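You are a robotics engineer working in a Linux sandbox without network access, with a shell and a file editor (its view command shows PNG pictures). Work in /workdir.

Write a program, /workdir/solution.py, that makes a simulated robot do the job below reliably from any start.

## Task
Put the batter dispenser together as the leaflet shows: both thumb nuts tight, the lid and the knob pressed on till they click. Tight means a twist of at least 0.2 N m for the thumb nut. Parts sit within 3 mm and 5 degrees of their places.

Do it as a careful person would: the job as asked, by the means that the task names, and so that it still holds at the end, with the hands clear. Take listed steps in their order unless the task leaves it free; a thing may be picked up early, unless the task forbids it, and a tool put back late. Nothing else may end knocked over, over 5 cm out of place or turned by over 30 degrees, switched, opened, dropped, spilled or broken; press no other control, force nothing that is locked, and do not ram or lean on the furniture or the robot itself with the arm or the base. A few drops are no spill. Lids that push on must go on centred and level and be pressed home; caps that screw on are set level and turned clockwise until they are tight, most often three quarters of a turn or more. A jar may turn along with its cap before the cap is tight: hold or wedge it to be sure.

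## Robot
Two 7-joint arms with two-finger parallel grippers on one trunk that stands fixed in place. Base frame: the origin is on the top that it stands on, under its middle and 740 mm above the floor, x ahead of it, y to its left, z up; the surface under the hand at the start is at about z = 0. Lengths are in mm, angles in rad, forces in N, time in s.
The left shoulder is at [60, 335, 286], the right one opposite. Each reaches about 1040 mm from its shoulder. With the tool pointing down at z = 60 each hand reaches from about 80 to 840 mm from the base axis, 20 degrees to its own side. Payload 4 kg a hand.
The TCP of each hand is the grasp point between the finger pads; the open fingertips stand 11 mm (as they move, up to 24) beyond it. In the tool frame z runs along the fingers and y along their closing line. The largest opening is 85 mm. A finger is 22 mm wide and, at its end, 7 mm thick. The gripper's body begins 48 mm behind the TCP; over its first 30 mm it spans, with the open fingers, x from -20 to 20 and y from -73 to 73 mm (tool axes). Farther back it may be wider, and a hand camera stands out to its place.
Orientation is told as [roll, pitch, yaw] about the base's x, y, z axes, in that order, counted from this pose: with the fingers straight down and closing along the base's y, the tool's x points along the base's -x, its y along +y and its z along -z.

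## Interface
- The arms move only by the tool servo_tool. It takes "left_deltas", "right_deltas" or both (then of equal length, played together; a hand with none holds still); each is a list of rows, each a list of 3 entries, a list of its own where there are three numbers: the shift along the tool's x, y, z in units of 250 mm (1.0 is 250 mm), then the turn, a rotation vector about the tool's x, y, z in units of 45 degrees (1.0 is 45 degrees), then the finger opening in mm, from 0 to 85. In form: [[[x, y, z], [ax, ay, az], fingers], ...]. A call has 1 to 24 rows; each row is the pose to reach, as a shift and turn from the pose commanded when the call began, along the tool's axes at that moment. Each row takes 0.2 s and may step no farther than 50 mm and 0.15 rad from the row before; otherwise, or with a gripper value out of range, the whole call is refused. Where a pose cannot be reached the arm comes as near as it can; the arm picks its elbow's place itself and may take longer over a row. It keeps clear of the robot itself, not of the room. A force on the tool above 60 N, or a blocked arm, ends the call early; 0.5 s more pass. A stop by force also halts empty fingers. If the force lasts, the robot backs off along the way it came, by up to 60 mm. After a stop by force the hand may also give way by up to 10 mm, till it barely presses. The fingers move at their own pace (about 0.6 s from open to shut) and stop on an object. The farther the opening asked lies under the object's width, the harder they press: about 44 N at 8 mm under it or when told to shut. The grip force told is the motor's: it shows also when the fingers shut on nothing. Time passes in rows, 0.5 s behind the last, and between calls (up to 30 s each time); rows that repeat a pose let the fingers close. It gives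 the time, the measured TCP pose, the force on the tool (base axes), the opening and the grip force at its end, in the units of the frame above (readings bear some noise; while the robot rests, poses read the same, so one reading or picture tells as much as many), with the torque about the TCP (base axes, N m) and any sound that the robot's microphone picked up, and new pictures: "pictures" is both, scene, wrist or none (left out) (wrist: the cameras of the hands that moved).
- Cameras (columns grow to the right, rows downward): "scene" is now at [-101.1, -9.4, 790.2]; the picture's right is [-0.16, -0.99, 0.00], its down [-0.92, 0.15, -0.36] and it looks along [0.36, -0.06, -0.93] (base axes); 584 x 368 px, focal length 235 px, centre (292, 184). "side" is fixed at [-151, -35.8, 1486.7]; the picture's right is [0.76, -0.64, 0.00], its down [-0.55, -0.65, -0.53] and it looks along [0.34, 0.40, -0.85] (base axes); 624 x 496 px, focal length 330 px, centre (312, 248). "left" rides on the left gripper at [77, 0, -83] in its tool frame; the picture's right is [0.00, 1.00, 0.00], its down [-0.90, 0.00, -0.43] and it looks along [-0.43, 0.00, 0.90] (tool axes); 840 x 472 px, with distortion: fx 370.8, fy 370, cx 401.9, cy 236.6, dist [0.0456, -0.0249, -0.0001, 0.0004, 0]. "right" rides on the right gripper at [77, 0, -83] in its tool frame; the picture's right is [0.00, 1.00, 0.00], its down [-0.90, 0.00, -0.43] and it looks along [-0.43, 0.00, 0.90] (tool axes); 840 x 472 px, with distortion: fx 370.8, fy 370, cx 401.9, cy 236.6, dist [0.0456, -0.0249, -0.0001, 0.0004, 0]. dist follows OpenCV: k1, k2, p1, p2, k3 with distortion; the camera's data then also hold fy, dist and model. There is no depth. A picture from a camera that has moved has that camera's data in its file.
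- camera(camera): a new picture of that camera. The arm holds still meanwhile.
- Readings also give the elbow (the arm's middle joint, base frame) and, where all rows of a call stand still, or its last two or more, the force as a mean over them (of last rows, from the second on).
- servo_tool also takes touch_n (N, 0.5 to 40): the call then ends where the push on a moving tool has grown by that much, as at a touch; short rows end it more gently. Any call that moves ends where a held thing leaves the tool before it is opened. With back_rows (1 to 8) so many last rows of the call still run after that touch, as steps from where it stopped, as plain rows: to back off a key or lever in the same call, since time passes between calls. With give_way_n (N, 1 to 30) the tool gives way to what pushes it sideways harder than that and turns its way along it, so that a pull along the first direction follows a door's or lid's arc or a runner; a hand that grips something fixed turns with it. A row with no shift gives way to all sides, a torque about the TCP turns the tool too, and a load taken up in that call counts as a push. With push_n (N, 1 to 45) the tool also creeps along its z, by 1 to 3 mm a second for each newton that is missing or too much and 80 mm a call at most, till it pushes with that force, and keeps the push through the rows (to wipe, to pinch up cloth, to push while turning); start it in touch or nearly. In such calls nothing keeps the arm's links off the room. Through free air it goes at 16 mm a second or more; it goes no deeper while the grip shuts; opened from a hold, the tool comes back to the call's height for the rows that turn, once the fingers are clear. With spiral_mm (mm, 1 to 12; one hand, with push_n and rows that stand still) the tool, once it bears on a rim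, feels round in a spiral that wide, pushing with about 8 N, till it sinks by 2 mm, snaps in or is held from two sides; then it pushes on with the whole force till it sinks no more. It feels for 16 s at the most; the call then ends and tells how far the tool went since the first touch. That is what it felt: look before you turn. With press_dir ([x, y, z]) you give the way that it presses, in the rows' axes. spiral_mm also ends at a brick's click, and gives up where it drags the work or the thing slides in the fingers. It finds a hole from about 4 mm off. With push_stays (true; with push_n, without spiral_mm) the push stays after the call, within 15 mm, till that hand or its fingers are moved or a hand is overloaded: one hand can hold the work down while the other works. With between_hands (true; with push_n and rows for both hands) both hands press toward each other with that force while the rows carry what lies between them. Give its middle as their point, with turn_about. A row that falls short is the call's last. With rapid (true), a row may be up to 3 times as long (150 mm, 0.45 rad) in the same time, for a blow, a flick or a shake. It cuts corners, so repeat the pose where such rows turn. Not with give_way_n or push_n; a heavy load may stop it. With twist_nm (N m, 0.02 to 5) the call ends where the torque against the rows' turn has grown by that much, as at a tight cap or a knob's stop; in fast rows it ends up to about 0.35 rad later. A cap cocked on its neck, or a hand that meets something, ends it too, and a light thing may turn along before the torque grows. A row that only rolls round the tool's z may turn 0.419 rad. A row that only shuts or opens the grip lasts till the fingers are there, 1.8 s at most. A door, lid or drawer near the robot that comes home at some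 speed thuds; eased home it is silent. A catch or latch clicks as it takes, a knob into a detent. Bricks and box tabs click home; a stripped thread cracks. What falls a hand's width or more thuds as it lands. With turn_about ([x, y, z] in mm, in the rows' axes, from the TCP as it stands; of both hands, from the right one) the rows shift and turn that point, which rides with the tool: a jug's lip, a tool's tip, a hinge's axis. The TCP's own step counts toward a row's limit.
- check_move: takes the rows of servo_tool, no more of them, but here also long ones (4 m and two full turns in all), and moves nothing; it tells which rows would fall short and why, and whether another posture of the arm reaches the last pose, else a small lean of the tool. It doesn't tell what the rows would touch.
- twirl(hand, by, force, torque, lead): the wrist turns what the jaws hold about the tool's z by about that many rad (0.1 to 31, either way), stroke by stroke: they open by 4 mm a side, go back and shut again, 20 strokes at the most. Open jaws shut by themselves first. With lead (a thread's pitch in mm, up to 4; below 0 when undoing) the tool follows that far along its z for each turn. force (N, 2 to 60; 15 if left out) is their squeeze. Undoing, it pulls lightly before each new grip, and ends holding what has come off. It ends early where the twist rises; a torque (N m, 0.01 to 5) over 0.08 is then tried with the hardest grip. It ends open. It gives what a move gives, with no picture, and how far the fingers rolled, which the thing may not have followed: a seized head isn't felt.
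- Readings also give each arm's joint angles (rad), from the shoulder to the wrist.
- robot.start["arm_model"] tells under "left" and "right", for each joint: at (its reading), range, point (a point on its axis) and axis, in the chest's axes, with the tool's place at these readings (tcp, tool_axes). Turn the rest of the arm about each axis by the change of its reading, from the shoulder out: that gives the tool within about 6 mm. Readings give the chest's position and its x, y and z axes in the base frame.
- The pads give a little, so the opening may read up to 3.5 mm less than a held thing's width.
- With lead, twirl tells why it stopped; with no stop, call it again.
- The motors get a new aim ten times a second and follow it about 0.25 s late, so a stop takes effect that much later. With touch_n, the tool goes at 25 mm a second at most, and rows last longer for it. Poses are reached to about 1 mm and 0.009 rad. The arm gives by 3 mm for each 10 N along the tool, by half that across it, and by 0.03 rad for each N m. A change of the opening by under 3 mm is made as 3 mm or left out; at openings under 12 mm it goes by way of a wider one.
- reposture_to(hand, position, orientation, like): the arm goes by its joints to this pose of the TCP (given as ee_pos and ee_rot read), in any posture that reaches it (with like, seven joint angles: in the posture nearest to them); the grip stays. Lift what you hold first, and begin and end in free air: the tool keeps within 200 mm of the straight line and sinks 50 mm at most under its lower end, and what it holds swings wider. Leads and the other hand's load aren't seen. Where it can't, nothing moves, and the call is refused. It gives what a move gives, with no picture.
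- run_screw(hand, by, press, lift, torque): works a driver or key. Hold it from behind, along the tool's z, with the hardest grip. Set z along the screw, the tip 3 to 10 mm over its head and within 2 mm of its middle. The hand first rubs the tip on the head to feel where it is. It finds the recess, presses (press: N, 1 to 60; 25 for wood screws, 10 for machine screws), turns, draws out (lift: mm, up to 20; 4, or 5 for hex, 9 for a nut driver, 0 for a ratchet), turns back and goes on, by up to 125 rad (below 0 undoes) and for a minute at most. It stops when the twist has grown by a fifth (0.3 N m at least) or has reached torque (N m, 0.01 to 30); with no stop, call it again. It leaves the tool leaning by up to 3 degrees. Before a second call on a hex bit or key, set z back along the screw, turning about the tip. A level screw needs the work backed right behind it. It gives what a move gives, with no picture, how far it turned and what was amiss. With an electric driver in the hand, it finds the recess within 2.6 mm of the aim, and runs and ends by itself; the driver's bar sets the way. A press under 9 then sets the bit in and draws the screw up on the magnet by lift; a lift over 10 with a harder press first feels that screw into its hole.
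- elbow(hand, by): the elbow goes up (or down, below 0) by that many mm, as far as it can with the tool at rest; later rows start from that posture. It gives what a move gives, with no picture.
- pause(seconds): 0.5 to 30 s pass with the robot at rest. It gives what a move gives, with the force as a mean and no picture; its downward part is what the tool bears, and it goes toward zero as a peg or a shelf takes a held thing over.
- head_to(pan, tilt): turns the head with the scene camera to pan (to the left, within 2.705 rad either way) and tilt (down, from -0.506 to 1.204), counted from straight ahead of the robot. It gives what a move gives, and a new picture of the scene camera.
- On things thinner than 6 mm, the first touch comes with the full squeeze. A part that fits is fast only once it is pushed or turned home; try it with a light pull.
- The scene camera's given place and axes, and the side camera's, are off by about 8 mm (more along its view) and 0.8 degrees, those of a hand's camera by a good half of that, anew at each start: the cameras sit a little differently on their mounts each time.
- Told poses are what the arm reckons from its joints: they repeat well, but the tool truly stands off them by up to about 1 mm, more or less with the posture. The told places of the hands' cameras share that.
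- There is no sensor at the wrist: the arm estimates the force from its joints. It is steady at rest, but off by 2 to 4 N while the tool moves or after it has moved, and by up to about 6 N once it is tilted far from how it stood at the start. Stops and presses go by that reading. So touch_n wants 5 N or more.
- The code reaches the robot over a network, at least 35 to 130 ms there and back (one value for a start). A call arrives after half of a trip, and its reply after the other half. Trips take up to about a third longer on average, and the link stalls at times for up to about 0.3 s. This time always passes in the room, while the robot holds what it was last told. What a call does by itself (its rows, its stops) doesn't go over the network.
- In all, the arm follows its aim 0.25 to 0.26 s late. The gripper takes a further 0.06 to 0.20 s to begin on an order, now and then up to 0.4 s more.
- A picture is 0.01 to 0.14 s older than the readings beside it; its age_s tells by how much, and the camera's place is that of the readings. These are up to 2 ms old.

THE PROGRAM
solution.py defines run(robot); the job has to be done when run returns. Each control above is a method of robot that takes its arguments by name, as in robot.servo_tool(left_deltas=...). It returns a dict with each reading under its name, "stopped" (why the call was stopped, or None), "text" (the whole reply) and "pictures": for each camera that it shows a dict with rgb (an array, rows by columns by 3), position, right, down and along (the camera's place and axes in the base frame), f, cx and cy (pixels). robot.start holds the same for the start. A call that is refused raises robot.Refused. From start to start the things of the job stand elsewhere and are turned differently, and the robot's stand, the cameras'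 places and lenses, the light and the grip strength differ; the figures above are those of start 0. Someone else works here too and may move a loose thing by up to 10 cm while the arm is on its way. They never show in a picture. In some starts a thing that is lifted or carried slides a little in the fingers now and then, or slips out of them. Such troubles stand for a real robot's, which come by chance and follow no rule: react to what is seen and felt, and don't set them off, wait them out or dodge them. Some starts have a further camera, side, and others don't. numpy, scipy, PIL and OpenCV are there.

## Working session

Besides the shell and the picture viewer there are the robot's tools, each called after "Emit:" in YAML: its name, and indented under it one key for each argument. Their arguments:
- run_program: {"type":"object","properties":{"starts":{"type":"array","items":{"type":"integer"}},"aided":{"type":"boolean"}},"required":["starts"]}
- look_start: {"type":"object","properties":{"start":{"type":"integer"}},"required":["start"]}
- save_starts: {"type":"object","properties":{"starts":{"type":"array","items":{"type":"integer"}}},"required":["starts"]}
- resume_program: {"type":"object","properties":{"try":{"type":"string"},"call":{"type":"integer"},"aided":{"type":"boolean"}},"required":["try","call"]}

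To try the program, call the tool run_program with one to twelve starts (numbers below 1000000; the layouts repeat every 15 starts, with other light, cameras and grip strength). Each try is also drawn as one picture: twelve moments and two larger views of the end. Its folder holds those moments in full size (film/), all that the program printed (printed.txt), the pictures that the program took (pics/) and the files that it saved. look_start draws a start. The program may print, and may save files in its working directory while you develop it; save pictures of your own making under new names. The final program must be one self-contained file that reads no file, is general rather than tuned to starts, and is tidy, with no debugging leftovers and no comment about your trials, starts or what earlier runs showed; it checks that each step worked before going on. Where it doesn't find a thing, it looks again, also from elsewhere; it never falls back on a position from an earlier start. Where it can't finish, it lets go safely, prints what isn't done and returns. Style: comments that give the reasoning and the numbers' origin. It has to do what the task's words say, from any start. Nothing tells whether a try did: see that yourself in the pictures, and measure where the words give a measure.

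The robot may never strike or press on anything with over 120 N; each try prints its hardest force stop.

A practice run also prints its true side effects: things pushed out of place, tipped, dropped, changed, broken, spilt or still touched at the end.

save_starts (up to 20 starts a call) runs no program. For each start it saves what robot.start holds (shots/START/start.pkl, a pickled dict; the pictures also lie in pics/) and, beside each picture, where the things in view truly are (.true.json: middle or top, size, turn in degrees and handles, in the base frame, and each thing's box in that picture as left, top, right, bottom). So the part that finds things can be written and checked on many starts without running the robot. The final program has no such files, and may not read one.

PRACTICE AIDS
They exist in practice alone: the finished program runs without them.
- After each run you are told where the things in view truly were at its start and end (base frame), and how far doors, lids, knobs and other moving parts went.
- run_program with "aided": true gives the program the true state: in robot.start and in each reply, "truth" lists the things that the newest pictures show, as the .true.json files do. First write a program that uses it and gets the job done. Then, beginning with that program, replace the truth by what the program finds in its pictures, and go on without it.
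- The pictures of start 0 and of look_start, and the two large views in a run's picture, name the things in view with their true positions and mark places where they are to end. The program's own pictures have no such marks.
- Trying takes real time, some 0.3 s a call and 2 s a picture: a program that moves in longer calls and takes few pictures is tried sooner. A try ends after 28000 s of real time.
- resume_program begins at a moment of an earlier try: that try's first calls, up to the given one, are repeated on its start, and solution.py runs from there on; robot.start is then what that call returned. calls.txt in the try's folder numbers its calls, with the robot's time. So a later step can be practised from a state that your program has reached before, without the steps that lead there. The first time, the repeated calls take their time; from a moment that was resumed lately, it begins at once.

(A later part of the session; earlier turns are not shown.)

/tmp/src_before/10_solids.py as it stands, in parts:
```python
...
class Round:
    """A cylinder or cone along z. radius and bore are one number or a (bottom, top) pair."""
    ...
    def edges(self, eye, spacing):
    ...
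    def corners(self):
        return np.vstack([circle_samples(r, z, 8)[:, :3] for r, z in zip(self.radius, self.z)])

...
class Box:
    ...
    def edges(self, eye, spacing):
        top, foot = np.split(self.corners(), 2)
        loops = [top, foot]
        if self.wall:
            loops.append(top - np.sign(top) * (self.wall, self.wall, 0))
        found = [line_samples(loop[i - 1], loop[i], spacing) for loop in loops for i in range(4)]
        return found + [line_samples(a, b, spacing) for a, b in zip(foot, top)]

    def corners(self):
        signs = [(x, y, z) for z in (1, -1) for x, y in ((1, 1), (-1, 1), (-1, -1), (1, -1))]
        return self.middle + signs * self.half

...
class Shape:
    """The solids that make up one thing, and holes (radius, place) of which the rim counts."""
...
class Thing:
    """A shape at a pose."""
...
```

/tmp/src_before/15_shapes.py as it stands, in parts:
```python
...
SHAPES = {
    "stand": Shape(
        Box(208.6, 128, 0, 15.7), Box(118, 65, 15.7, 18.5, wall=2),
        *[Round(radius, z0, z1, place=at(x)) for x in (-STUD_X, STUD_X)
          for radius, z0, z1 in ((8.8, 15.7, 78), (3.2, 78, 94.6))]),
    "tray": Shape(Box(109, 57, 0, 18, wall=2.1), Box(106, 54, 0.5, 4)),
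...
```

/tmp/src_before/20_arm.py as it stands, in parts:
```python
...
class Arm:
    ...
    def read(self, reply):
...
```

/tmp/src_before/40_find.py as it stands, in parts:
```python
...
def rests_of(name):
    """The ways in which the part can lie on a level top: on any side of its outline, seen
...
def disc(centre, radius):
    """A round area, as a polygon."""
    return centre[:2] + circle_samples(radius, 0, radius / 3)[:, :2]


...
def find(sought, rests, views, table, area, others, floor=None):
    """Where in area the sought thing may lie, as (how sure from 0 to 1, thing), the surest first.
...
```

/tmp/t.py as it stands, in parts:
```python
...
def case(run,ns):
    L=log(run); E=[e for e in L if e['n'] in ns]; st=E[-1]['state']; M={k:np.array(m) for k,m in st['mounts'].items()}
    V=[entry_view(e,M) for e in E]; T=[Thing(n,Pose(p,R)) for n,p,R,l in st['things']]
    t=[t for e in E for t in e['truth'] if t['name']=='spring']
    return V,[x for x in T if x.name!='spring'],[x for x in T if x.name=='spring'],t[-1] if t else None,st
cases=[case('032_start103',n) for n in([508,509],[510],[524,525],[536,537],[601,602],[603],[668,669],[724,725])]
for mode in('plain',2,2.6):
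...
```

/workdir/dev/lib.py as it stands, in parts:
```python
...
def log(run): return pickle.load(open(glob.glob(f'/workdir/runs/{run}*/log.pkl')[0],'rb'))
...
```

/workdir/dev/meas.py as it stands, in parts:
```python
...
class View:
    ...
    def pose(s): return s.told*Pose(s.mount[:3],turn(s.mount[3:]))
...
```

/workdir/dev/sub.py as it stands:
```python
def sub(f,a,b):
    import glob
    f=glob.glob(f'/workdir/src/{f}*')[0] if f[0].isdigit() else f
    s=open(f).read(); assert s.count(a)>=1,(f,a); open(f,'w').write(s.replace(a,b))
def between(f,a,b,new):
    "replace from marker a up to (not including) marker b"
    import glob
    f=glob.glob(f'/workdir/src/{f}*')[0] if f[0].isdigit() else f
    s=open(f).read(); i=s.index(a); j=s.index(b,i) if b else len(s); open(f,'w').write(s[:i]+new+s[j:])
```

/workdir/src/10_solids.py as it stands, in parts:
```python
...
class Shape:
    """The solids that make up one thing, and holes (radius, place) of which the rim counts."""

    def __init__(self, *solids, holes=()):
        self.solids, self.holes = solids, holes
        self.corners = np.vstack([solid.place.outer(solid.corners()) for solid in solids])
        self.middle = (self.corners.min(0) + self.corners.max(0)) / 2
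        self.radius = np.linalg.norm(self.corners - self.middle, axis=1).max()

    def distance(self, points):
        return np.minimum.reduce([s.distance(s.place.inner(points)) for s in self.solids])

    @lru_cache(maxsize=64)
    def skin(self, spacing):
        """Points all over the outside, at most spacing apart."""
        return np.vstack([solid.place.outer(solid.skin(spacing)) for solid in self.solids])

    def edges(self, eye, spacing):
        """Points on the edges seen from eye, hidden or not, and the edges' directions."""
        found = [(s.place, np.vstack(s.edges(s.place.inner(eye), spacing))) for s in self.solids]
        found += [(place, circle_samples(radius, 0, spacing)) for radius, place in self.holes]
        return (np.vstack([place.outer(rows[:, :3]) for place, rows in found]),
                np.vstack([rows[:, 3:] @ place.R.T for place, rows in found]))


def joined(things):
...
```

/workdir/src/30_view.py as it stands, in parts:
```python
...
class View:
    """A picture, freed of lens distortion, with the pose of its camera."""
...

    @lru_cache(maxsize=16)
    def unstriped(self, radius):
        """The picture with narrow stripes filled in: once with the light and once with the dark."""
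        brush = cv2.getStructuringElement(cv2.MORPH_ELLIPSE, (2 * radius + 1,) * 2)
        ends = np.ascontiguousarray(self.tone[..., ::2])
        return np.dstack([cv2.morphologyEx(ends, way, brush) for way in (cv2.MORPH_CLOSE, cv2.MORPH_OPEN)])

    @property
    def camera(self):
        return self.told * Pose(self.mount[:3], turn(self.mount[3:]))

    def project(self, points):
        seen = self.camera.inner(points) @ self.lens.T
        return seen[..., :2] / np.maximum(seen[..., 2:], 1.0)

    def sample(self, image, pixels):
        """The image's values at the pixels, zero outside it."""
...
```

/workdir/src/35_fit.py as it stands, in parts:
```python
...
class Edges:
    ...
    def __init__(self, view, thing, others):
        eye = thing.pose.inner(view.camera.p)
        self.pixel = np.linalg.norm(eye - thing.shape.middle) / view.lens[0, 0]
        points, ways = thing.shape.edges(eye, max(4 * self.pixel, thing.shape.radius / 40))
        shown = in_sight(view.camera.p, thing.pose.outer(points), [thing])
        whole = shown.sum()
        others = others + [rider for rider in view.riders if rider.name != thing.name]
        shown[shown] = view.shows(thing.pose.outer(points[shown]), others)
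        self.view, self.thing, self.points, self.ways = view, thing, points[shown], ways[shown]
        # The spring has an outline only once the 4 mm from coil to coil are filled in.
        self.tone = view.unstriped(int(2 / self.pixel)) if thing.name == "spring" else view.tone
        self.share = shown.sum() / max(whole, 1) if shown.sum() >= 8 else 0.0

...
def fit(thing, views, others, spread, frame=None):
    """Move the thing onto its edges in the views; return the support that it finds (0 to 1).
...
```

View /workdir/pics/m.png

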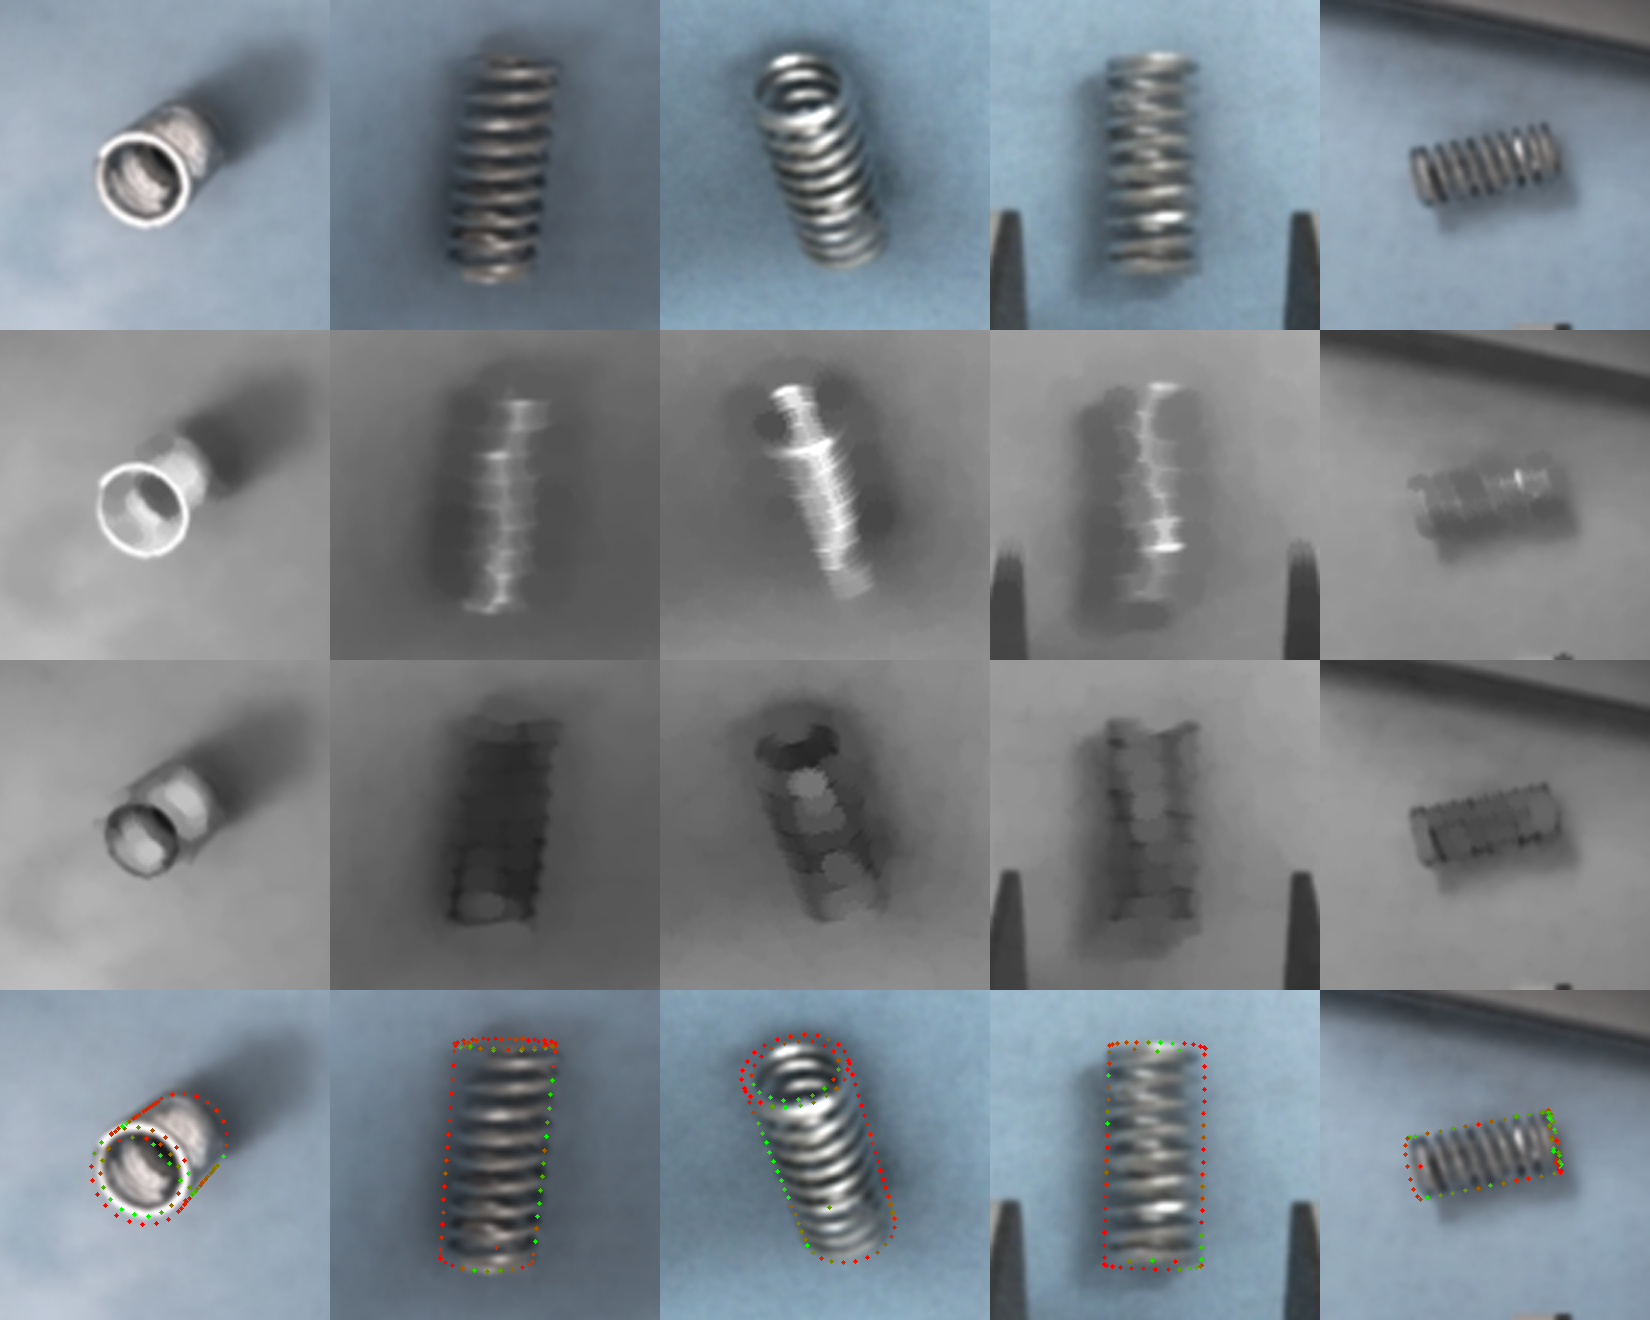

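```bash
cd /workdir && cat > /tmp/t2.py <<'EOF'
src=open('/tmp/t.py').read().split("for mode in")[0]; exec(src)
def blue(s,r,sig,g):
    t=s.tone; b=np.log(t[...,2]/t[...,0])*2
    return (cv2.GaussianBlur(b,(0,0),max(.7,sig*(r+.5)/2))*g)[...,None]*np.ones(2,np.float32)*.707
for rad,sig,g in((6.6,.8,20),(6.6,.8,40),(6.6,1.2,40)):
    SHAPES['spring']=Shape(Round(rad,0.5,31.5))
    View.unstriped=lambda s,r:blue(s,r,sig,g)
    print(rad,sig,g)
    for V,O,S,t,st in cases:
        c=np.array(t['centre']); out=[]
        F=find(Thing('spring'),rests_of('spring'),V,np.array(st['table']),disc(c,25),O)
        for s,x in F[:1]+[f for f in F if abs(f[1].pose.tilt-F[0][1].pose.tilt)>1 and abs(f[1].pose.tilt+F[0][1].pose.tilt-np.pi)>1][:1]: out.append('%.2f %s t%d'%(s,np.round(x.middle-c,1),np.degrees(x.pose.tilt)))
        x=F[0][1]; a=copy(x); s1=fit(a,V,O,(8,8,.7,0,0,.08)); b=copy(x); s2=fit(b,V,O,(8,8,8,.24,.24,.16))
        print(V[-1].entry['n'],t['tilt'],out,'| %.2f %s | %.2f %s'%(s1,np.round(a.middle-c,1),s2,np.round(b.middle-c,1)))
EOF
python /tmp/t2.py
```

```text
6.6 0.8 20
509 0 ['0.40 [ 0.5 -0.4 -0.5] t0', '0.17 [ 0.1  7.7 -9.4] t89'] | 0.43 [ 0.5 -0.5  0.3] | 0.48 [ 0.8 -0.6  2.1]
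510 0 ['0.63 [ 0.3 -0.4 -0.5] t180', '0.36 [-2.4  2.1 -9.4] t89'] | 0.65 [ 0.5 -0.6  0. ] | 0.72 [ 1.2 -1.3  1.8]
525 90 ['0.33 [-0.8  0.5 -0.4] t89', '0.16 [-0.1 -7.   8.5] t0'] | 0.26 [-0.   0.8  0.3] | 0.34 [0.3 0.4 1.8]
537 90 ['0.41 [ 0.3 -1.1 -0.4] t89', '0.10 [-5.   9.4  8.5] t0'] | 0.41 [ 0.3 -0.2  0.1] | 0.44 [-0.2  0.3  0.8]
602 90 ['0.25 [ 0.8  1.7 -0.4] t89', '0.15 [-2.5  3.9  8.5] t0'] | 0.23 [ 0.4  1.4 -0.4] | 0.26 [0.8 0.9 1.6]
603 90 ['0.30 [-1.8 -1.5 -0.4] t89', '0.14 [-3.3 -0.9  8.5] t180'] | 0.33 [-1.8 -1.5  0.4] | 0.35 [ 0.1 -0.   2.2]
669 90 ['0.38 [ 0.5 -0.8 -0.4] t89', '0.07 [-8.8 13.1  8.5] t180'] | 0.38 [0.  0.  0.5] | 0.40 [-0.5  0.9  1.6]
725 90 ['0.37 [ 0.7  0.7 -0.4] t89', '0.30 [2.3 0.1 8.5] t180'] | 0.41 [ 1.2  1.8 -0.2] | 0.40 [ 1.2  1.8 -0.8]
6.6 0.8 40
509 0 ['0.42 [ 0.5 -0.5 -0.5] t180', '0.18 [ 1.8 10.1 -9.4] t89'] | 0.46 [ 0.5 -0.5  0.2] | 0.51 [ 0.8 -0.7  2. ]
510 0 ['0.65 [ 0.2 -0.4 -0.5] t0', '0.37 [-2.4  2.1 -9.4] t89'] | 0.67 [ 0.5 -0.6  0.1] | 0.74 [ 1.1 -1.2  1.6]
525 90 ['0.37 [-0.8  0.5 -0.4] t89', '0.25 [-0.  -6.9  8.5] t0'] | 0.33 [-0.4  0.7 -0.4] | 0.38 [0.  0.4 1. ]
537 90 ['0.44 [ 0.3 -1.  -0.4] t89', '0.11 [-5.1  9.6  8.5] t180'] | 0.44 [ 0.3 -0.2  0. ] | 0.49 [-0.9  0.7  1.6]
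602 90 ['0.29 [ 0.7  1.7 -0.4] t89', '0.24 [0.4 1.9 8.5] t180'] | 0.31 [ 0.4  1.2 -0.2] | 0.37 [-1.9 -0.3 -0.7]
603 90 ['0.35 [-1.9 -1.5 -0.4] t89', '0.19 [1.2 2.2 8.5] t0'] | 0.37 [-1.8 -1.5  0.4] | 0.35 [0.1 0.  2. ]
669 90 ['0.41 [ 0.6 -0.8 -0.4] t89', '0.10 [-21.4  15.4   8.5] t180'] | 0.40 [0.2 0.1 0.4] | 0.43 [-0.5  1.   1.7]
725 90 ['0.40 [ 0.7  0.7 -0.4] t89', '0.38 [2.3 0.  8.5] t180'] | 0.43 [ 1.2  1.8 -0.3] | 0.45 [ 1.3  1.7 -0.5]
6.6 1.2 40
509 0 ['0.41 [ 0.6 -0.3 -0.5] t180', '0.17 [ 1.1  9.8 -9.4] t89'] | 0.42 [ 0.6 -0.5  0.4] | 0.51 [ 0.9 -0.7  2.3]
510 0 ['0.59 [ 0.2 -0.4 -0.5] t0', '0.37 [-2.4  2.3 -9.4] t89'] | 0.60 [ 0.5 -0.6 -0. ] | 0.70 [ 0.5 -0.6  0.3]
525 90 ['0.34 [-0.8  0.6 -0.4] t89', '0.22 [ 8.1 -7.4  8.5] t180'] | 0.29 [-0.3  1.  -0.3] | 0.37 [ 0.4 -0.   2.3]
537 90 ['0.43 [ 0.3 -1.1 -0.4] t89', '0.09 [-5.5  6.8  8.5] t180'] | 0.42 [ 0.4 -0.2  0. ] | 0.48 [-0.6  0.7  1.4]
602 90 ['0.30 [-2.3 -1.3 -0.4] t89', '0.22 [0.  1.9 8.5] t180'] | 0.32 [-2.2 -1.3 -0.2] | 0.34 [-1.9 -0.6 -0.5]
603 90 ['0.34 [ 1.2  1.5 -0.4] t89', '0.15 [-3.6 -0.6  8.5] t0'] | 0.38 [1.3 1.5 0.3] | 0.35 [1.5 1.4 0.6]
669 90 ['0.39 [ 0.6 -0.8 -0.4] t89', '0.10 [-8.3 12.6  8.5] t180'] | 0.38 [0.3 0.1 0.3] | 0.45 [-0.5  1.1  1.7]
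725 90 ['0.37 [ 0.7  0.6 -0.4] t89', '0.33 [ 4.9 -1.4  8.5] t180'] | 0.41 [ 1.4  1.8 -0.5] | 0.43 [ 1.4  1.7 -1.5]
```

```bash
cd /workdir && cp /tmp/src_before/3[05]_*.py src/ && cat > /tmp/e1.py <<'EOF'
exec(open('/workdir/dev/sub.py').read())
sub('35','''        self.pixel = np.linalg.norm(eye - thing.shape.middle) / view.lens[0, 0]
''','''        distance = np.linalg.norm(eye - thing.shape.middle)
        if thing.name == "spring":
            # Its coils merge into an outline only where a pixel spans over a millimetre.
            view = view.coarser(round(COARSE * view.lens[0, 0] / distance))
        self.pixel = distance / view.lens[0, 0]
''')
sub('30','''    @property
    def camera(self):''','''    @lru_cache(maxsize=64)
    def coarser(self, factor):
        """The view with pixels that many times as wide, for fitting edges."""
        if factor < 2:
            return self
        twin = copy(self)
        twin.lens = self.lens / [[factor], [factor], [1]]
        twin.tone = cv2.GaussianBlur(self.tone, (0, 0), 0.8 * factor)[::factor, ::factor].copy()
        twin.free = self.free[::factor, ::factor].copy()
        return twin

    @property
    def camera(self):''')
EOF
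python /tmp/e1.py; sed -i '/^orig=/d' /tmp/t.py; cat > /tmp/t2.py <<'EOF'
src=open('/tmp/t.py').read().split("for mode in")[0]; exec(src)
for COARSE,sh in((1.2,Shape(Round(7.1,0,32,bore=5.8))),(1.2,Shape(Round(6.8,0.3,31.7))),(1.6,Shape(Round(6.8,0.3,31.7)))):
    SHAPES['spring']=sh
    print(COARSE)
    for V,O,S,t,st in cases:
        c=np.array(t['centre']); out=[]
        F=find(Thing('spring'),rests_of('spring'),V,np.array(st['table']),disc(c,25),O)
        for s,x in F[:1]+[f for f in F if abs(f[1].pose.tilt-F[0][1].pose.tilt)>1 and abs(f[1].pose.tilt+F[0][1].pose.tilt-np.pi)>1][:1]: out.append('%.2f %s t%d'%(s,np.round(x.middle-c,1),np.degrees(x.pose.tilt)))
        x=F[0][1]; a=copy(x); s1=fit(a,V,O,(8,8,.7,0,0,.08)); b=copy(x); s2=fit(b,V,O,(8,8,8,.24,.24,.16))
        print(V[-1].entry['n'],t['tilt'],out,'| %.2f %s | %.2f %s'%(s1,np.round(a.middle-c,1),s2,np.round(b.middle-c,1)))
EOF
python /tmp/t2.py
```

```text
1.2
509 0 ['0.54 [ 0.4 -1.1  0. ] t0', '0.30 [-8.4 -9.9 -8.9] t89'] | 0.54 [ 0.4 -0.9 -0.7] | 0.52 [ 1.3  1.  -0.7]
510 0 ['0.54 [ 0.7 -0.7  0. ] t180', '0.42 [-0.7 -1.  -8.9] t89'] | 0.57 [ 0.7 -0.8 -0.2] | 0.73 [ -3.7   1.6 -10. ]
525 90 ['0.59 [ 0.3 -0.8  0.1] t89', '0.37 [ 4.2 -5.5  9. ] t180'] | 0.54 [-0.6 -0.2 -0.5] | 0.53 [-0.7 -0.1 -1.9]
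537 90 ['0.56 [-0.3  1.4  0.1] t89', '0.27 [-6.9 10.8  9. ] t180'] | 0.61 [-0.1 -0.2 -0.3] | 0.54 [ 3.1 -1.6 -5.4]
602 90 ['0.58 [ 1.1 -2.1  0.1] t89', '0.45 [-0.4 -1.7  9. ] t0'] | 0.53 [ 1.2 -2.1  0.2] | 0.54 [ 1.3 -2.3  0.9]
603 90 ['0.59 [-0.8 -3.3  0.1] t89', '0.42 [-6.1  6.6  9. ] t0'] | 0.59 [-0.8 -3.3  0.5] | 0.70 [-0.6 -2.9  7.4]
669 90 ['0.59 [1.  1.6 0.1] t89', '0.26 [-13.8  11.8   9. ] t0'] | 0.56 [-0.2 -0.3 -0.5] | 0.57 [ 3.3 -0.8 -5.3]
725 90 ['0.55 [-0.3 -3.2  0.1] t89', '0.55 [ 0.5 -2.2  9. ] t180'] | 0.51 [ 0.7 -3.3  0.3] | 0.57 [ 1.  -2.  -7.2]
1.2
509 0 ['0.55 [ 1.7  0.9 -0.3] t180', '0.29 [-14.5  -9.3  -9.2] t89'] | 0.54 [ 1.6  0.  -0.2] | 0.59 [ 0.8  1.8 -4.7]
510 0 ['0.58 [ 1.3 -1.3 -0.3] t180', '0.47 [-1.8 -1.2 -9.2] t89'] | 0.58 [ 1.3 -1.2 -0.4] | 0.67 [-3.2  1.3 -9.4]
525 90 ['0.59 [ 0.5 -0.5 -0.2] t89', '0.43 [ 0.5 -4.   8.7] t0'] | 0.52 [-0.4 -0.6  0. ] | 0.56 [-0.4 -0.6  0.1]
537 90 ['0.60 [-1.7  0.  -0.2] t89', '0.33 [-5.  10.1  8.7] t0'] | 0.62 [-0.6 -0.5 -0.7] | 0.51 [-2.1 -4.2 -3.8]
602 90 ['0.61 [ 0.4 -1.  -0.2] t89', '0.39 [ 1.2 -2.9  8.7] t0'] | 0.59 [ 0.7 -1.4  0.1] | 0.61 [ 0.5 -1.2 -0. ]
603 90 ['0.68 [-5.9  2.7  8.7] t0', '0.61 [-1.2 -5.1 -0.2] t89'] | 0.55 [ 0.3 -4.3  8.5] | 0.71 [ 0.6 -2.4 17.1]
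669 90 ['0.57 [-0.1  1.1 -0.2] t89', '0.35 [-7.8  6.7  8.7] t0'] | 0.54 [-1.2 -3.1 -1.2] | 0.54 [ 2.3 -3.5 -9.6]
725 90 ['0.61 [ 0.5 -2.9 -0.2] t89', '0.55 [-8.   1.4  8.7] t0'] | 0.51 [ 0.7 -1.6 -0.6] | 0.61 [ 1.4 -1.3 -8.7]
1.6
509 0 ['0.44 [ 1.4  0.6 -0.3] t0', '0.37 [ -8.  -10.8  -9.2] t89'] | 0.45 [ 0.8  2.1 -0.6] | 0.54 [ 1.1  0.6 -0.9]
510 0 ['0.58 [ 1.3 -1.3 -0.3] t180', '0.50 [ 0.   2.8 -9.2] t89'] | 0.58 [ 1.3 -1.2 -0.4] | 0.76 [-2.9  0.8 -8.6]
525 90 ['0.65 [ 0.4 -0.6 -0.2] t89', '0.46 [ 5.  -5.4  8.7] t180'] | 0.58 [ 0.5 -0.9  0.1] | 0.61 [ 0.3 -0.5 -0.9]
537 90 ['0.63 [-2.8  1.1 -0.2] t89', '0.38 [-8.3  8.5  8.7] t180'] | 0.62 [-0.7 -0.5 -0.7] | 0.58 [-1.5 -3.8 -4.2]
602 90 ['0.60 [ 1.2 -2.  -0.2] t89', '0.49 [ 1.  -2.3  8.7] t180'] | 0.60 [ 1.2 -2.1  0.3] | 0.61 [ 1.4 -2.2  1.4]
603 90 ['0.67 [-0.5 -3.4 -0.2] t89', '0.38 [-5.3  3.1  8.7] t180'] | 0.67 [-0.5 -3.5 -0. ] | 0.67 [-0.3 -3.4  2.7]
669 90 ['0.59 [-2.9  2.4 -0.2] t89', '0.36 [-7.8  6.8  8.7] t0'] | 0.56 [-3.2 -2.9 -1.1] | 0.56 [-2.9 -2.3 -2.5]
725 90 ['0.61 [ 0.5 -2.9 -0.2] t89', '0.55 [-8.   1.4  8.7] t0'] | 0.51 [ 0.7 -1.6 -0.6] | 0.61 [ 1.4 -1.3 -8.7]
```

```bash
cd /workdir && cat > /tmp/t2.py <<'EOF'
src=open('/tmp/t.py').read().split("for mode in")[0]; exec(src)
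def coarser(self,factor):
    if hasattr(self,'is_c'): return self
    factor=max(factor,1)
    twin=copy(self); twin.lens=self.lens/[[factor],[factor],[1]]; twin.is_c=1
    b=G*np.log(self.tone[...,2]/self.tone[...,0])
    twin.tone=cv2.GaussianBlur(b,(0,0),0.6*factor)[::factor,::factor,None].repeat(2,2); twin.free=self.free[::factor,::factor].copy()
    twin.grain=np.median(np.linalg.norm(np.diff(twin.tone,axis=1),axis=2))
    return twin
View.coarser=coarser
L=log('032_start103'); cases+=[case('032_start103',[e['n'] for e in L if a<e['n']<=b]) for a,b in((521,523),(539,553),(709,722))]
for COARSE,G,sh in((1.0,20,Shape(Round(7.1,0,32,bore=5.8))),(1.0,20,Shape(Round(7,0,32))),(1.4,20,Shape(Round(7,0,32)))):
    SHAPES['spring']=sh
    print(COARSE)
    for V,O,S,t,st in cases:
        c=np.array(t['centre']); out=[]
        F=find(Thing('spring'),rests_of('spring'),V,np.array(st['table']),disc(c,25),O)
        for s,x in F[:1]+[f for f in F if abs(f[1].pose.tilt-F[0][1].pose.tilt)>1 and abs(f[1].pose.tilt+F[0][1].pose.tilt-np.pi)>1][:1]: out.append('%.2f %s t%d'%(s,np.round(x.middle-c,1),np.degrees(x.pose.tilt)))
        x=F[0][1]; a=copy(x); s1=fit(a,V,O,(8,8,.7,0,0,.08)); b=copy(x); s2=fit(b,V,O,(8,8,8,.24,.24,.16))
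        print(V[-1].entry['n'],t['tilt'],out,'| %.2f %s | %.2f %s'%(s1,np.round(a.middle-c,1),s2,np.round(b.middle-c,1)))
EOF
python /tmp/t2.py
```

```text
1.0
509 0 ['0.57 [ 0.3 -0.3  0. ] t0', '0.29 [-2.5  1.4 -8.9] t89'] | 0.54 [ 0.3 -0.6  0.5] | 0.59 [ 0.3 -0.6  1.2]
510 0 ['0.64 [ 0.1 -0.4  0. ] t0', '0.47 [-7.1  6.1 -8.9] t89'] | 0.64 [-0.1 -0.2 -0.5] | 0.72 [-2.2  1.8 -5.6]
525 90 ['0.44 [0.3 1.3 0.1] t89', '0.28 [ 0.6 -7.4  9. ] t180'] | 0.42 [0.4 1.1 0.7] | 0.45 [0.7 0.8 1.5]
537 90 ['0.46 [-0.3 -1.1  0.1] t89', '0.14 [-7.1 14.3  9. ] t0'] | 0.49 [ 0.9 -0.9 -0.9] | 0.58 [-0.8  0.7  1.3]
602 90 ['0.37 [1.6 1.8 0.1] t89', '0.25 [ 8.5 -3.8  9. ] t180'] | 0.38 [1.9 1.9 0.3] | 0.46 [2.4 1.5 2.2]
603 90 ['0.44 [-2.2 -1.6  0.1] t89', '0.39 [-5.5  5.1  9. ] t0'] | 0.44 [-2.2 -1.6 -0.1] | 0.48 [-2.3 -1.4 -2.6]
669 90 ['0.48 [-0.  -1.   0.1] t89', '0.14 [-7.  11.2  9. ] t180'] | 0.47 [ 0.6 -0.6 -0.4] | 0.52 [-0.5  0.8  1.4]
725 90 ['0.33 [1.  0.8 9. ] t0', '0.29 [14.6  5.5  0.1] t89'] | 0.25 [ 4.  -0.9  8.9] | 0.29 [ 5.3 -1.6 10. ]
523 90 ['0.48 [-0.8 -0.3  0.1] t89', '0.39 [-5.5  4.1  9. ] t0'] | 0.48 [-2.9 -2.6  0.2] | 0.51 [-2.9 -2.6  1. ]
553 90 ['0.47 [-1.1  0.1  0.1] t89', '0.30 [-8.5  5.4  9. ] t0'] | 0.44 [ 0.9  2.2 -0. ] | 0.43 [ 1.   2.2 -0.1]
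722 90 ['0.40 [ 0.5 -1.2  0.1] t89', '0.31 [ 0.5 -5.6  9. ] t0'] | 0.34 [ 0.9 -0.1 -0.4] | 0.36 [ 0.6 -0.5 -1. ]
1.0
509 0 ['0.69 [ 0.4 -0.7  0. ] t180', '0.21 [ 3.   8.3 -9. ] t89'] | 0.68 [ 0.4 -0.8  0. ] | 0.74 [ 0.2 -0.7 -0.1]
510 0 ['0.73 [ 0.3 -0.6  0. ] t180', '0.50 [-1.8  1.3 -9. ] t89'] | 0.75 [-0.1 -0.2 -0.8] | 0.85 [-3.   2.7 -8. ]
525 90 ['0.45 [0.3 1.2 0. ] t89', '0.26 [ 6.8 -4.8  9. ] t0'] | 0.42 [0.3 0.9 0.7] | 0.49 [-2.3  0.6 -4.6]
537 90 ['0.45 [-0.1 -1.   0. ] t89', '0.12 [-11.9  19.    9. ] t180'] | 0.48 [ 1.  -0.7 -0.9] | 0.55 [-0.4  0.6  1. ]
602 90 ['0.44 [-0.1  0.5  0. ] t89', '0.26 [-1.4  2.2  9. ] t0'] | 0.43 [-2.4 -1.6 -0.2] | 0.43 [-2.  -1.8 -0.2]
603 90 ['0.58 [-6.2  4.7  9. ] t180', '0.44 [-2.1 -1.5  0. ] t89'] | 0.63 [-6.3  4.7  8.9] | 0.50 [-4.4  1.6 -2.6]
669 90 ['0.45 [ 0.2 -0.7  0. ] t89', '0.14 [-11.2  14.3   9. ] t0'] | 0.43 [ 0.9 -0.1 -0.4] | 0.53 [-0.2  0.9  1.1]
725 90 ['0.38 [1.9 0.8 9. ] t0', '0.25 [ 0.3 -0.2  0. ] t89'] | 0.36 [-2.1  3.1  8.7] | 0.36 [ 4.7 -3.8  7.6]
523 90 ['0.48 [-0.6 -0.4  0. ] t89', '0.45 [-6.3  4.   9. ] t0'] | 0.48 [-2.8 -2.7  0.2] | 0.45 [-3.5 -2.   1.8]
553 90 ['0.45 [-0.9  0.   0. ] t89', '0.35 [-8.5  5.4  9. ] t180'] | 0.43 [ 1.2  2.1 -0.1] | 0.43 [ 1.2  2.1 -0.2]
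722 90 ['0.41 [1.4 2.7 0. ] t89', '0.29 [-9.4  0.2  9. ] t180'] | 0.40 [1.5 2.6 0.2] | 0.47 [ 1.   0.5 -0.4]
1.4
509 0 ['0.75 [ 0.5 -0.7  0. ] t0', '0.32 [-2.5  1.  -9. ] t89'] | 0.75 [ 0.5 -0.8 -0. ] | 0.76 [ 0.3 -0.7 -0.1]
510 0 ['0.78 [ 0.3 -0.7  0. ] t180', '0.56 [-1.5  1.5 -9. ] t89'] | 0.76 [ 0.  -0.4 -0.5] | 0.84 [-1.9  1.6 -5.4]
525 90 ['0.51 [-1.1 -0.4  0. ] t89', '0.30 [ 4.6 -6.1  9. ] t0'] | 0.50 [-2.8 -2.1  0. ] | 0.52 [-2.3 -1.3 -0.8]
537 90 ['0.55 [ 0.4 -0.8  0. ] t89', '0.15 [-7.5 14.9  9. ] t180'] | 0.58 [ 0.9 -0.6 -0.5] | 0.71 [-0.7  0.9  1.9]
602 90 ['0.45 [0.  0.4 0. ] t89', '0.30 [-2.2  2.7  9. ] t0'] | 0.45 [-2.4 -1.6 -0.2] | 0.42 [-2.1 -2.  -0.2]
603 90 ['0.58 [1.3 1.7 0. ] t89', '0.52 [-6.3  4.7  9. ] t180'] | 0.59 [ 1.3  1.7 -0.2] | 0.63 [ 1.7  1.5 -2.7]
669 90 ['0.56 [ 0.6 -0.6  0. ] t89', '0.17 [-22.   14.7   9. ] t180'] | 0.55 [ 1.  -0.2 -0.6] | 0.60 [0.3 0.6 0.6]
725 90 ['0.44 [0.7 0.7 0. ] t89', '0.42 [1.2 1.2 9. ] t180'] | 0.49 [ 1.4  2.3 -0.6] | 0.48 [ 1.5  2.1 -2.8]
523 90 ['0.48 [-0.6 -0.4  0. ] t89', '0.45 [-6.3  4.   9. ] t0'] | 0.48 [-2.8 -2.7  0.2] | 0.45 [-3.5 -2.   1.8]
553 90 ['0.45 [-0.9  0.   0. ] t89', '0.35 [-8.5  5.4  9. ] t180'] | 0.43 [ 1.2  2.1 -0.1] | 0.43 [ 1.2  2.1 -0.2]
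722 90 ['0.41 [1.4 2.7 0. ] t89', '0.29 [-9.4  0.2  9. ] t180'] | 0.40 [1.5 2.6 0.2] | 0.47 [ 1.   0.5 -0.4]
```

```bash
cd /workdir && cat > /tmp/t2.py <<'EOF'
src=open('/tmp/t.py').read().split("for mode in")[0]; exec(src)
def coarser(self,factor):
    if hasattr(self,'is_c'): return self
    factor=max(factor,1)
    twin=copy(self); twin.lens=self.lens/[[factor],[factor],[1]]; twin.is_c=1
    b=G*np.log(self.tone[...,2]/self.tone[...,0]); g=self.tone.mean(2)
    tex=cv2.GaussianBlur(np.abs(g-cv2.GaussianBlur(g,(0,0),factor)),(0,0),.3*factor)
    twin.tone=cv2.GaussianBlur(np.dstack([b,W*g,X*np.sqrt(tex)]),(0,0),S_*factor)[::factor,::factor].copy(); twin.free=self.free[::factor,::factor].copy()
    twin.grain=np.median(np.linalg.norm(np.diff(twin.tone,axis=1),axis=2))
    return twin
View.coarser=coarser
cases=[cases[k] for k in (0,2,3,4,6,7)]
L=log('032_start103'); cases+=[case('032_start103',[e['n'] for e in L if a<e['n']<=b]) for a,b in((521,523),(539,553),(709,722))]
for r in('031_start12','031_start4'):
    L=log(r); n=[e['n'] for e in L if e['tag']=='close spring']
    if n: cases.append(case(r,n))
print([(c[0][-1].entry['n'],c[3]['tilt']) for c in cases])
for COARSE,G,W,X,S_,sh in[(c,g,w,x,.6,Shape(Round(r,0.3,31.7))) for c in(1.3,) for r in (6.5,7) for g,w,x in((20,0,0),(20,.5,0),(20,1,0),(20,0,5),(10,.5,5),(0,0,8))]:
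    SHAPES['spring']=sh; out=[]
    for V,O,S,t,st in cases:
        c=np.array(t['centre']); lying=45<t['tilt']<135
        F=find(Thing('spring'),rests_of('spring')[:2],V,np.array(st['table']),disc(c,25),O)
        R=[f for f in F if (f[1].pose.tilt>1)==lying]; Wr=[f for f in F if (f[1].pose.tilt>1)!=lying]
        out.append('%2d/%2d e%.1f'%(100*R[0][0],100*Wr[0][0] if Wr else 0,np.hypot(*(R[0][1].middle-c)[:2])) if R else 'none')
    print(round(sh.corners[:,0].max(),1),G,W,X,' | '.join(out),flush=True)
EOF
python /tmp/t2.py
```

```text
[(509, 0), (525, 90), (537, 90), (602, 90), (669, 90), (725, 90), (523, 90), (553, 90), (722, 90)]
6.5 20 0 0 75/21 e0.8 | 48/30 e0.7 | 72/21 e1.2 | 38/22 e1.7 | 70/22 e1.1 | 47/37 e0.8 | 41/41 e0.6 | 40/33 e0.8 | 36/26 e2.3
6.5 20 0.5 0 72/27 e0.2 | 62/36 e0.6 | 73/28 e1.2 | 49/40 e1.0 | 72/28 e1.1 | 49/41 e0.4 | 47/38 e0.8 | 41/37 e0.5 | 45/34 e2.2
6.5 20 1 0 63/29 e0.4 | 65/45 e0.5 | 74/36 e1.0 | 58/46 e0.8 | 67/34 e0.9 | 64/52 e0.8 | 70/46 e0.9 | 65/50 e0.2 | 73/45 e0.4
6.5 20 0 5 75/30 e1.0 | 64/42 e0.7 | 75/32 e1.1 | 60/44 e0.8 | 70/30 e1.0 | 64/65 e0.9 | 58/63 e1.1 | 58/51 e0.6 | 66/41 e2.3
6.5 10 0.5 5 64/34 e1.0 | 67/39 e0.7 | 71/38 e0.4 | 65/45 e0.6 | 69/31 e0.6 | 60/65 e0.8 | 58/53 e0.8 | 59/39 e0.4 | 69/40 e0.9
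6.5 0 0 8 62/38 e1.2 | 62/42 e0.5 | 65/40 e1.3 | 58/44 e0.5 | 68/32 e1.0 | 61/67 e1.0 | 67/69 e0.7 | 64/50 e0.5 | 72/48 e1.0
7.0 20 0 0 75/22 e0.8 | 43/28 e0.6 | 56/15 e1.1 | 36/21 e0.9 | 56/12 e0.7 | 44/35 e1.1 | 38/34 e0.7 | 40/30 e0.8 | 35/23 e2.1
7.0 20 0.5 0 70/28 e0.6 | 59/30 e0.6 | 58/24 e0.9 | 48/34 e0.6 | 60/19 e1.0 | 46/32 e2.0 | 44/36 e0.8 | 36/36 e2.5 | 47/33 e1.3
7.0 20 1 0 64/28 e0.8 | 65/36 e0.2 | 61/28 e0.9 | 58/45 e1.1 | 64/22 e1.2 | 56/48 e2.0 | 68/48 e1.1 | 62/45 e0.9 | 67/42 e0.6
7.0 20 0 5 90/28 e0.8 | 62/40 e0.5 | 65/26 e0.2 | 56/41 e0.6 | 60/23 e0.4 | 68/65 e1.2 | 52/56 e0.1 | 45/49 e0.6 | 57/38 e0.9
7.0 10 0.5 5 80/30 e0.9 | 66/39 e0.8 | 66/25 e0.4 | 64/43 e0.3 | 63/24 e0.4 | 66/63 e0.9 | 50/43 e0.6 | 51/39 e0.8 | 58/40 e1.0
7.0 0 0 8 79/32 e0.9 | 61/46 e0.4 | 63/29 e0.1 | 59/49 e0.5 | 63/24 e0.2 | 68/67 e0.9 | 60/64 e0.8 | 58/45 e1.0 | 66/45 e1.0
```

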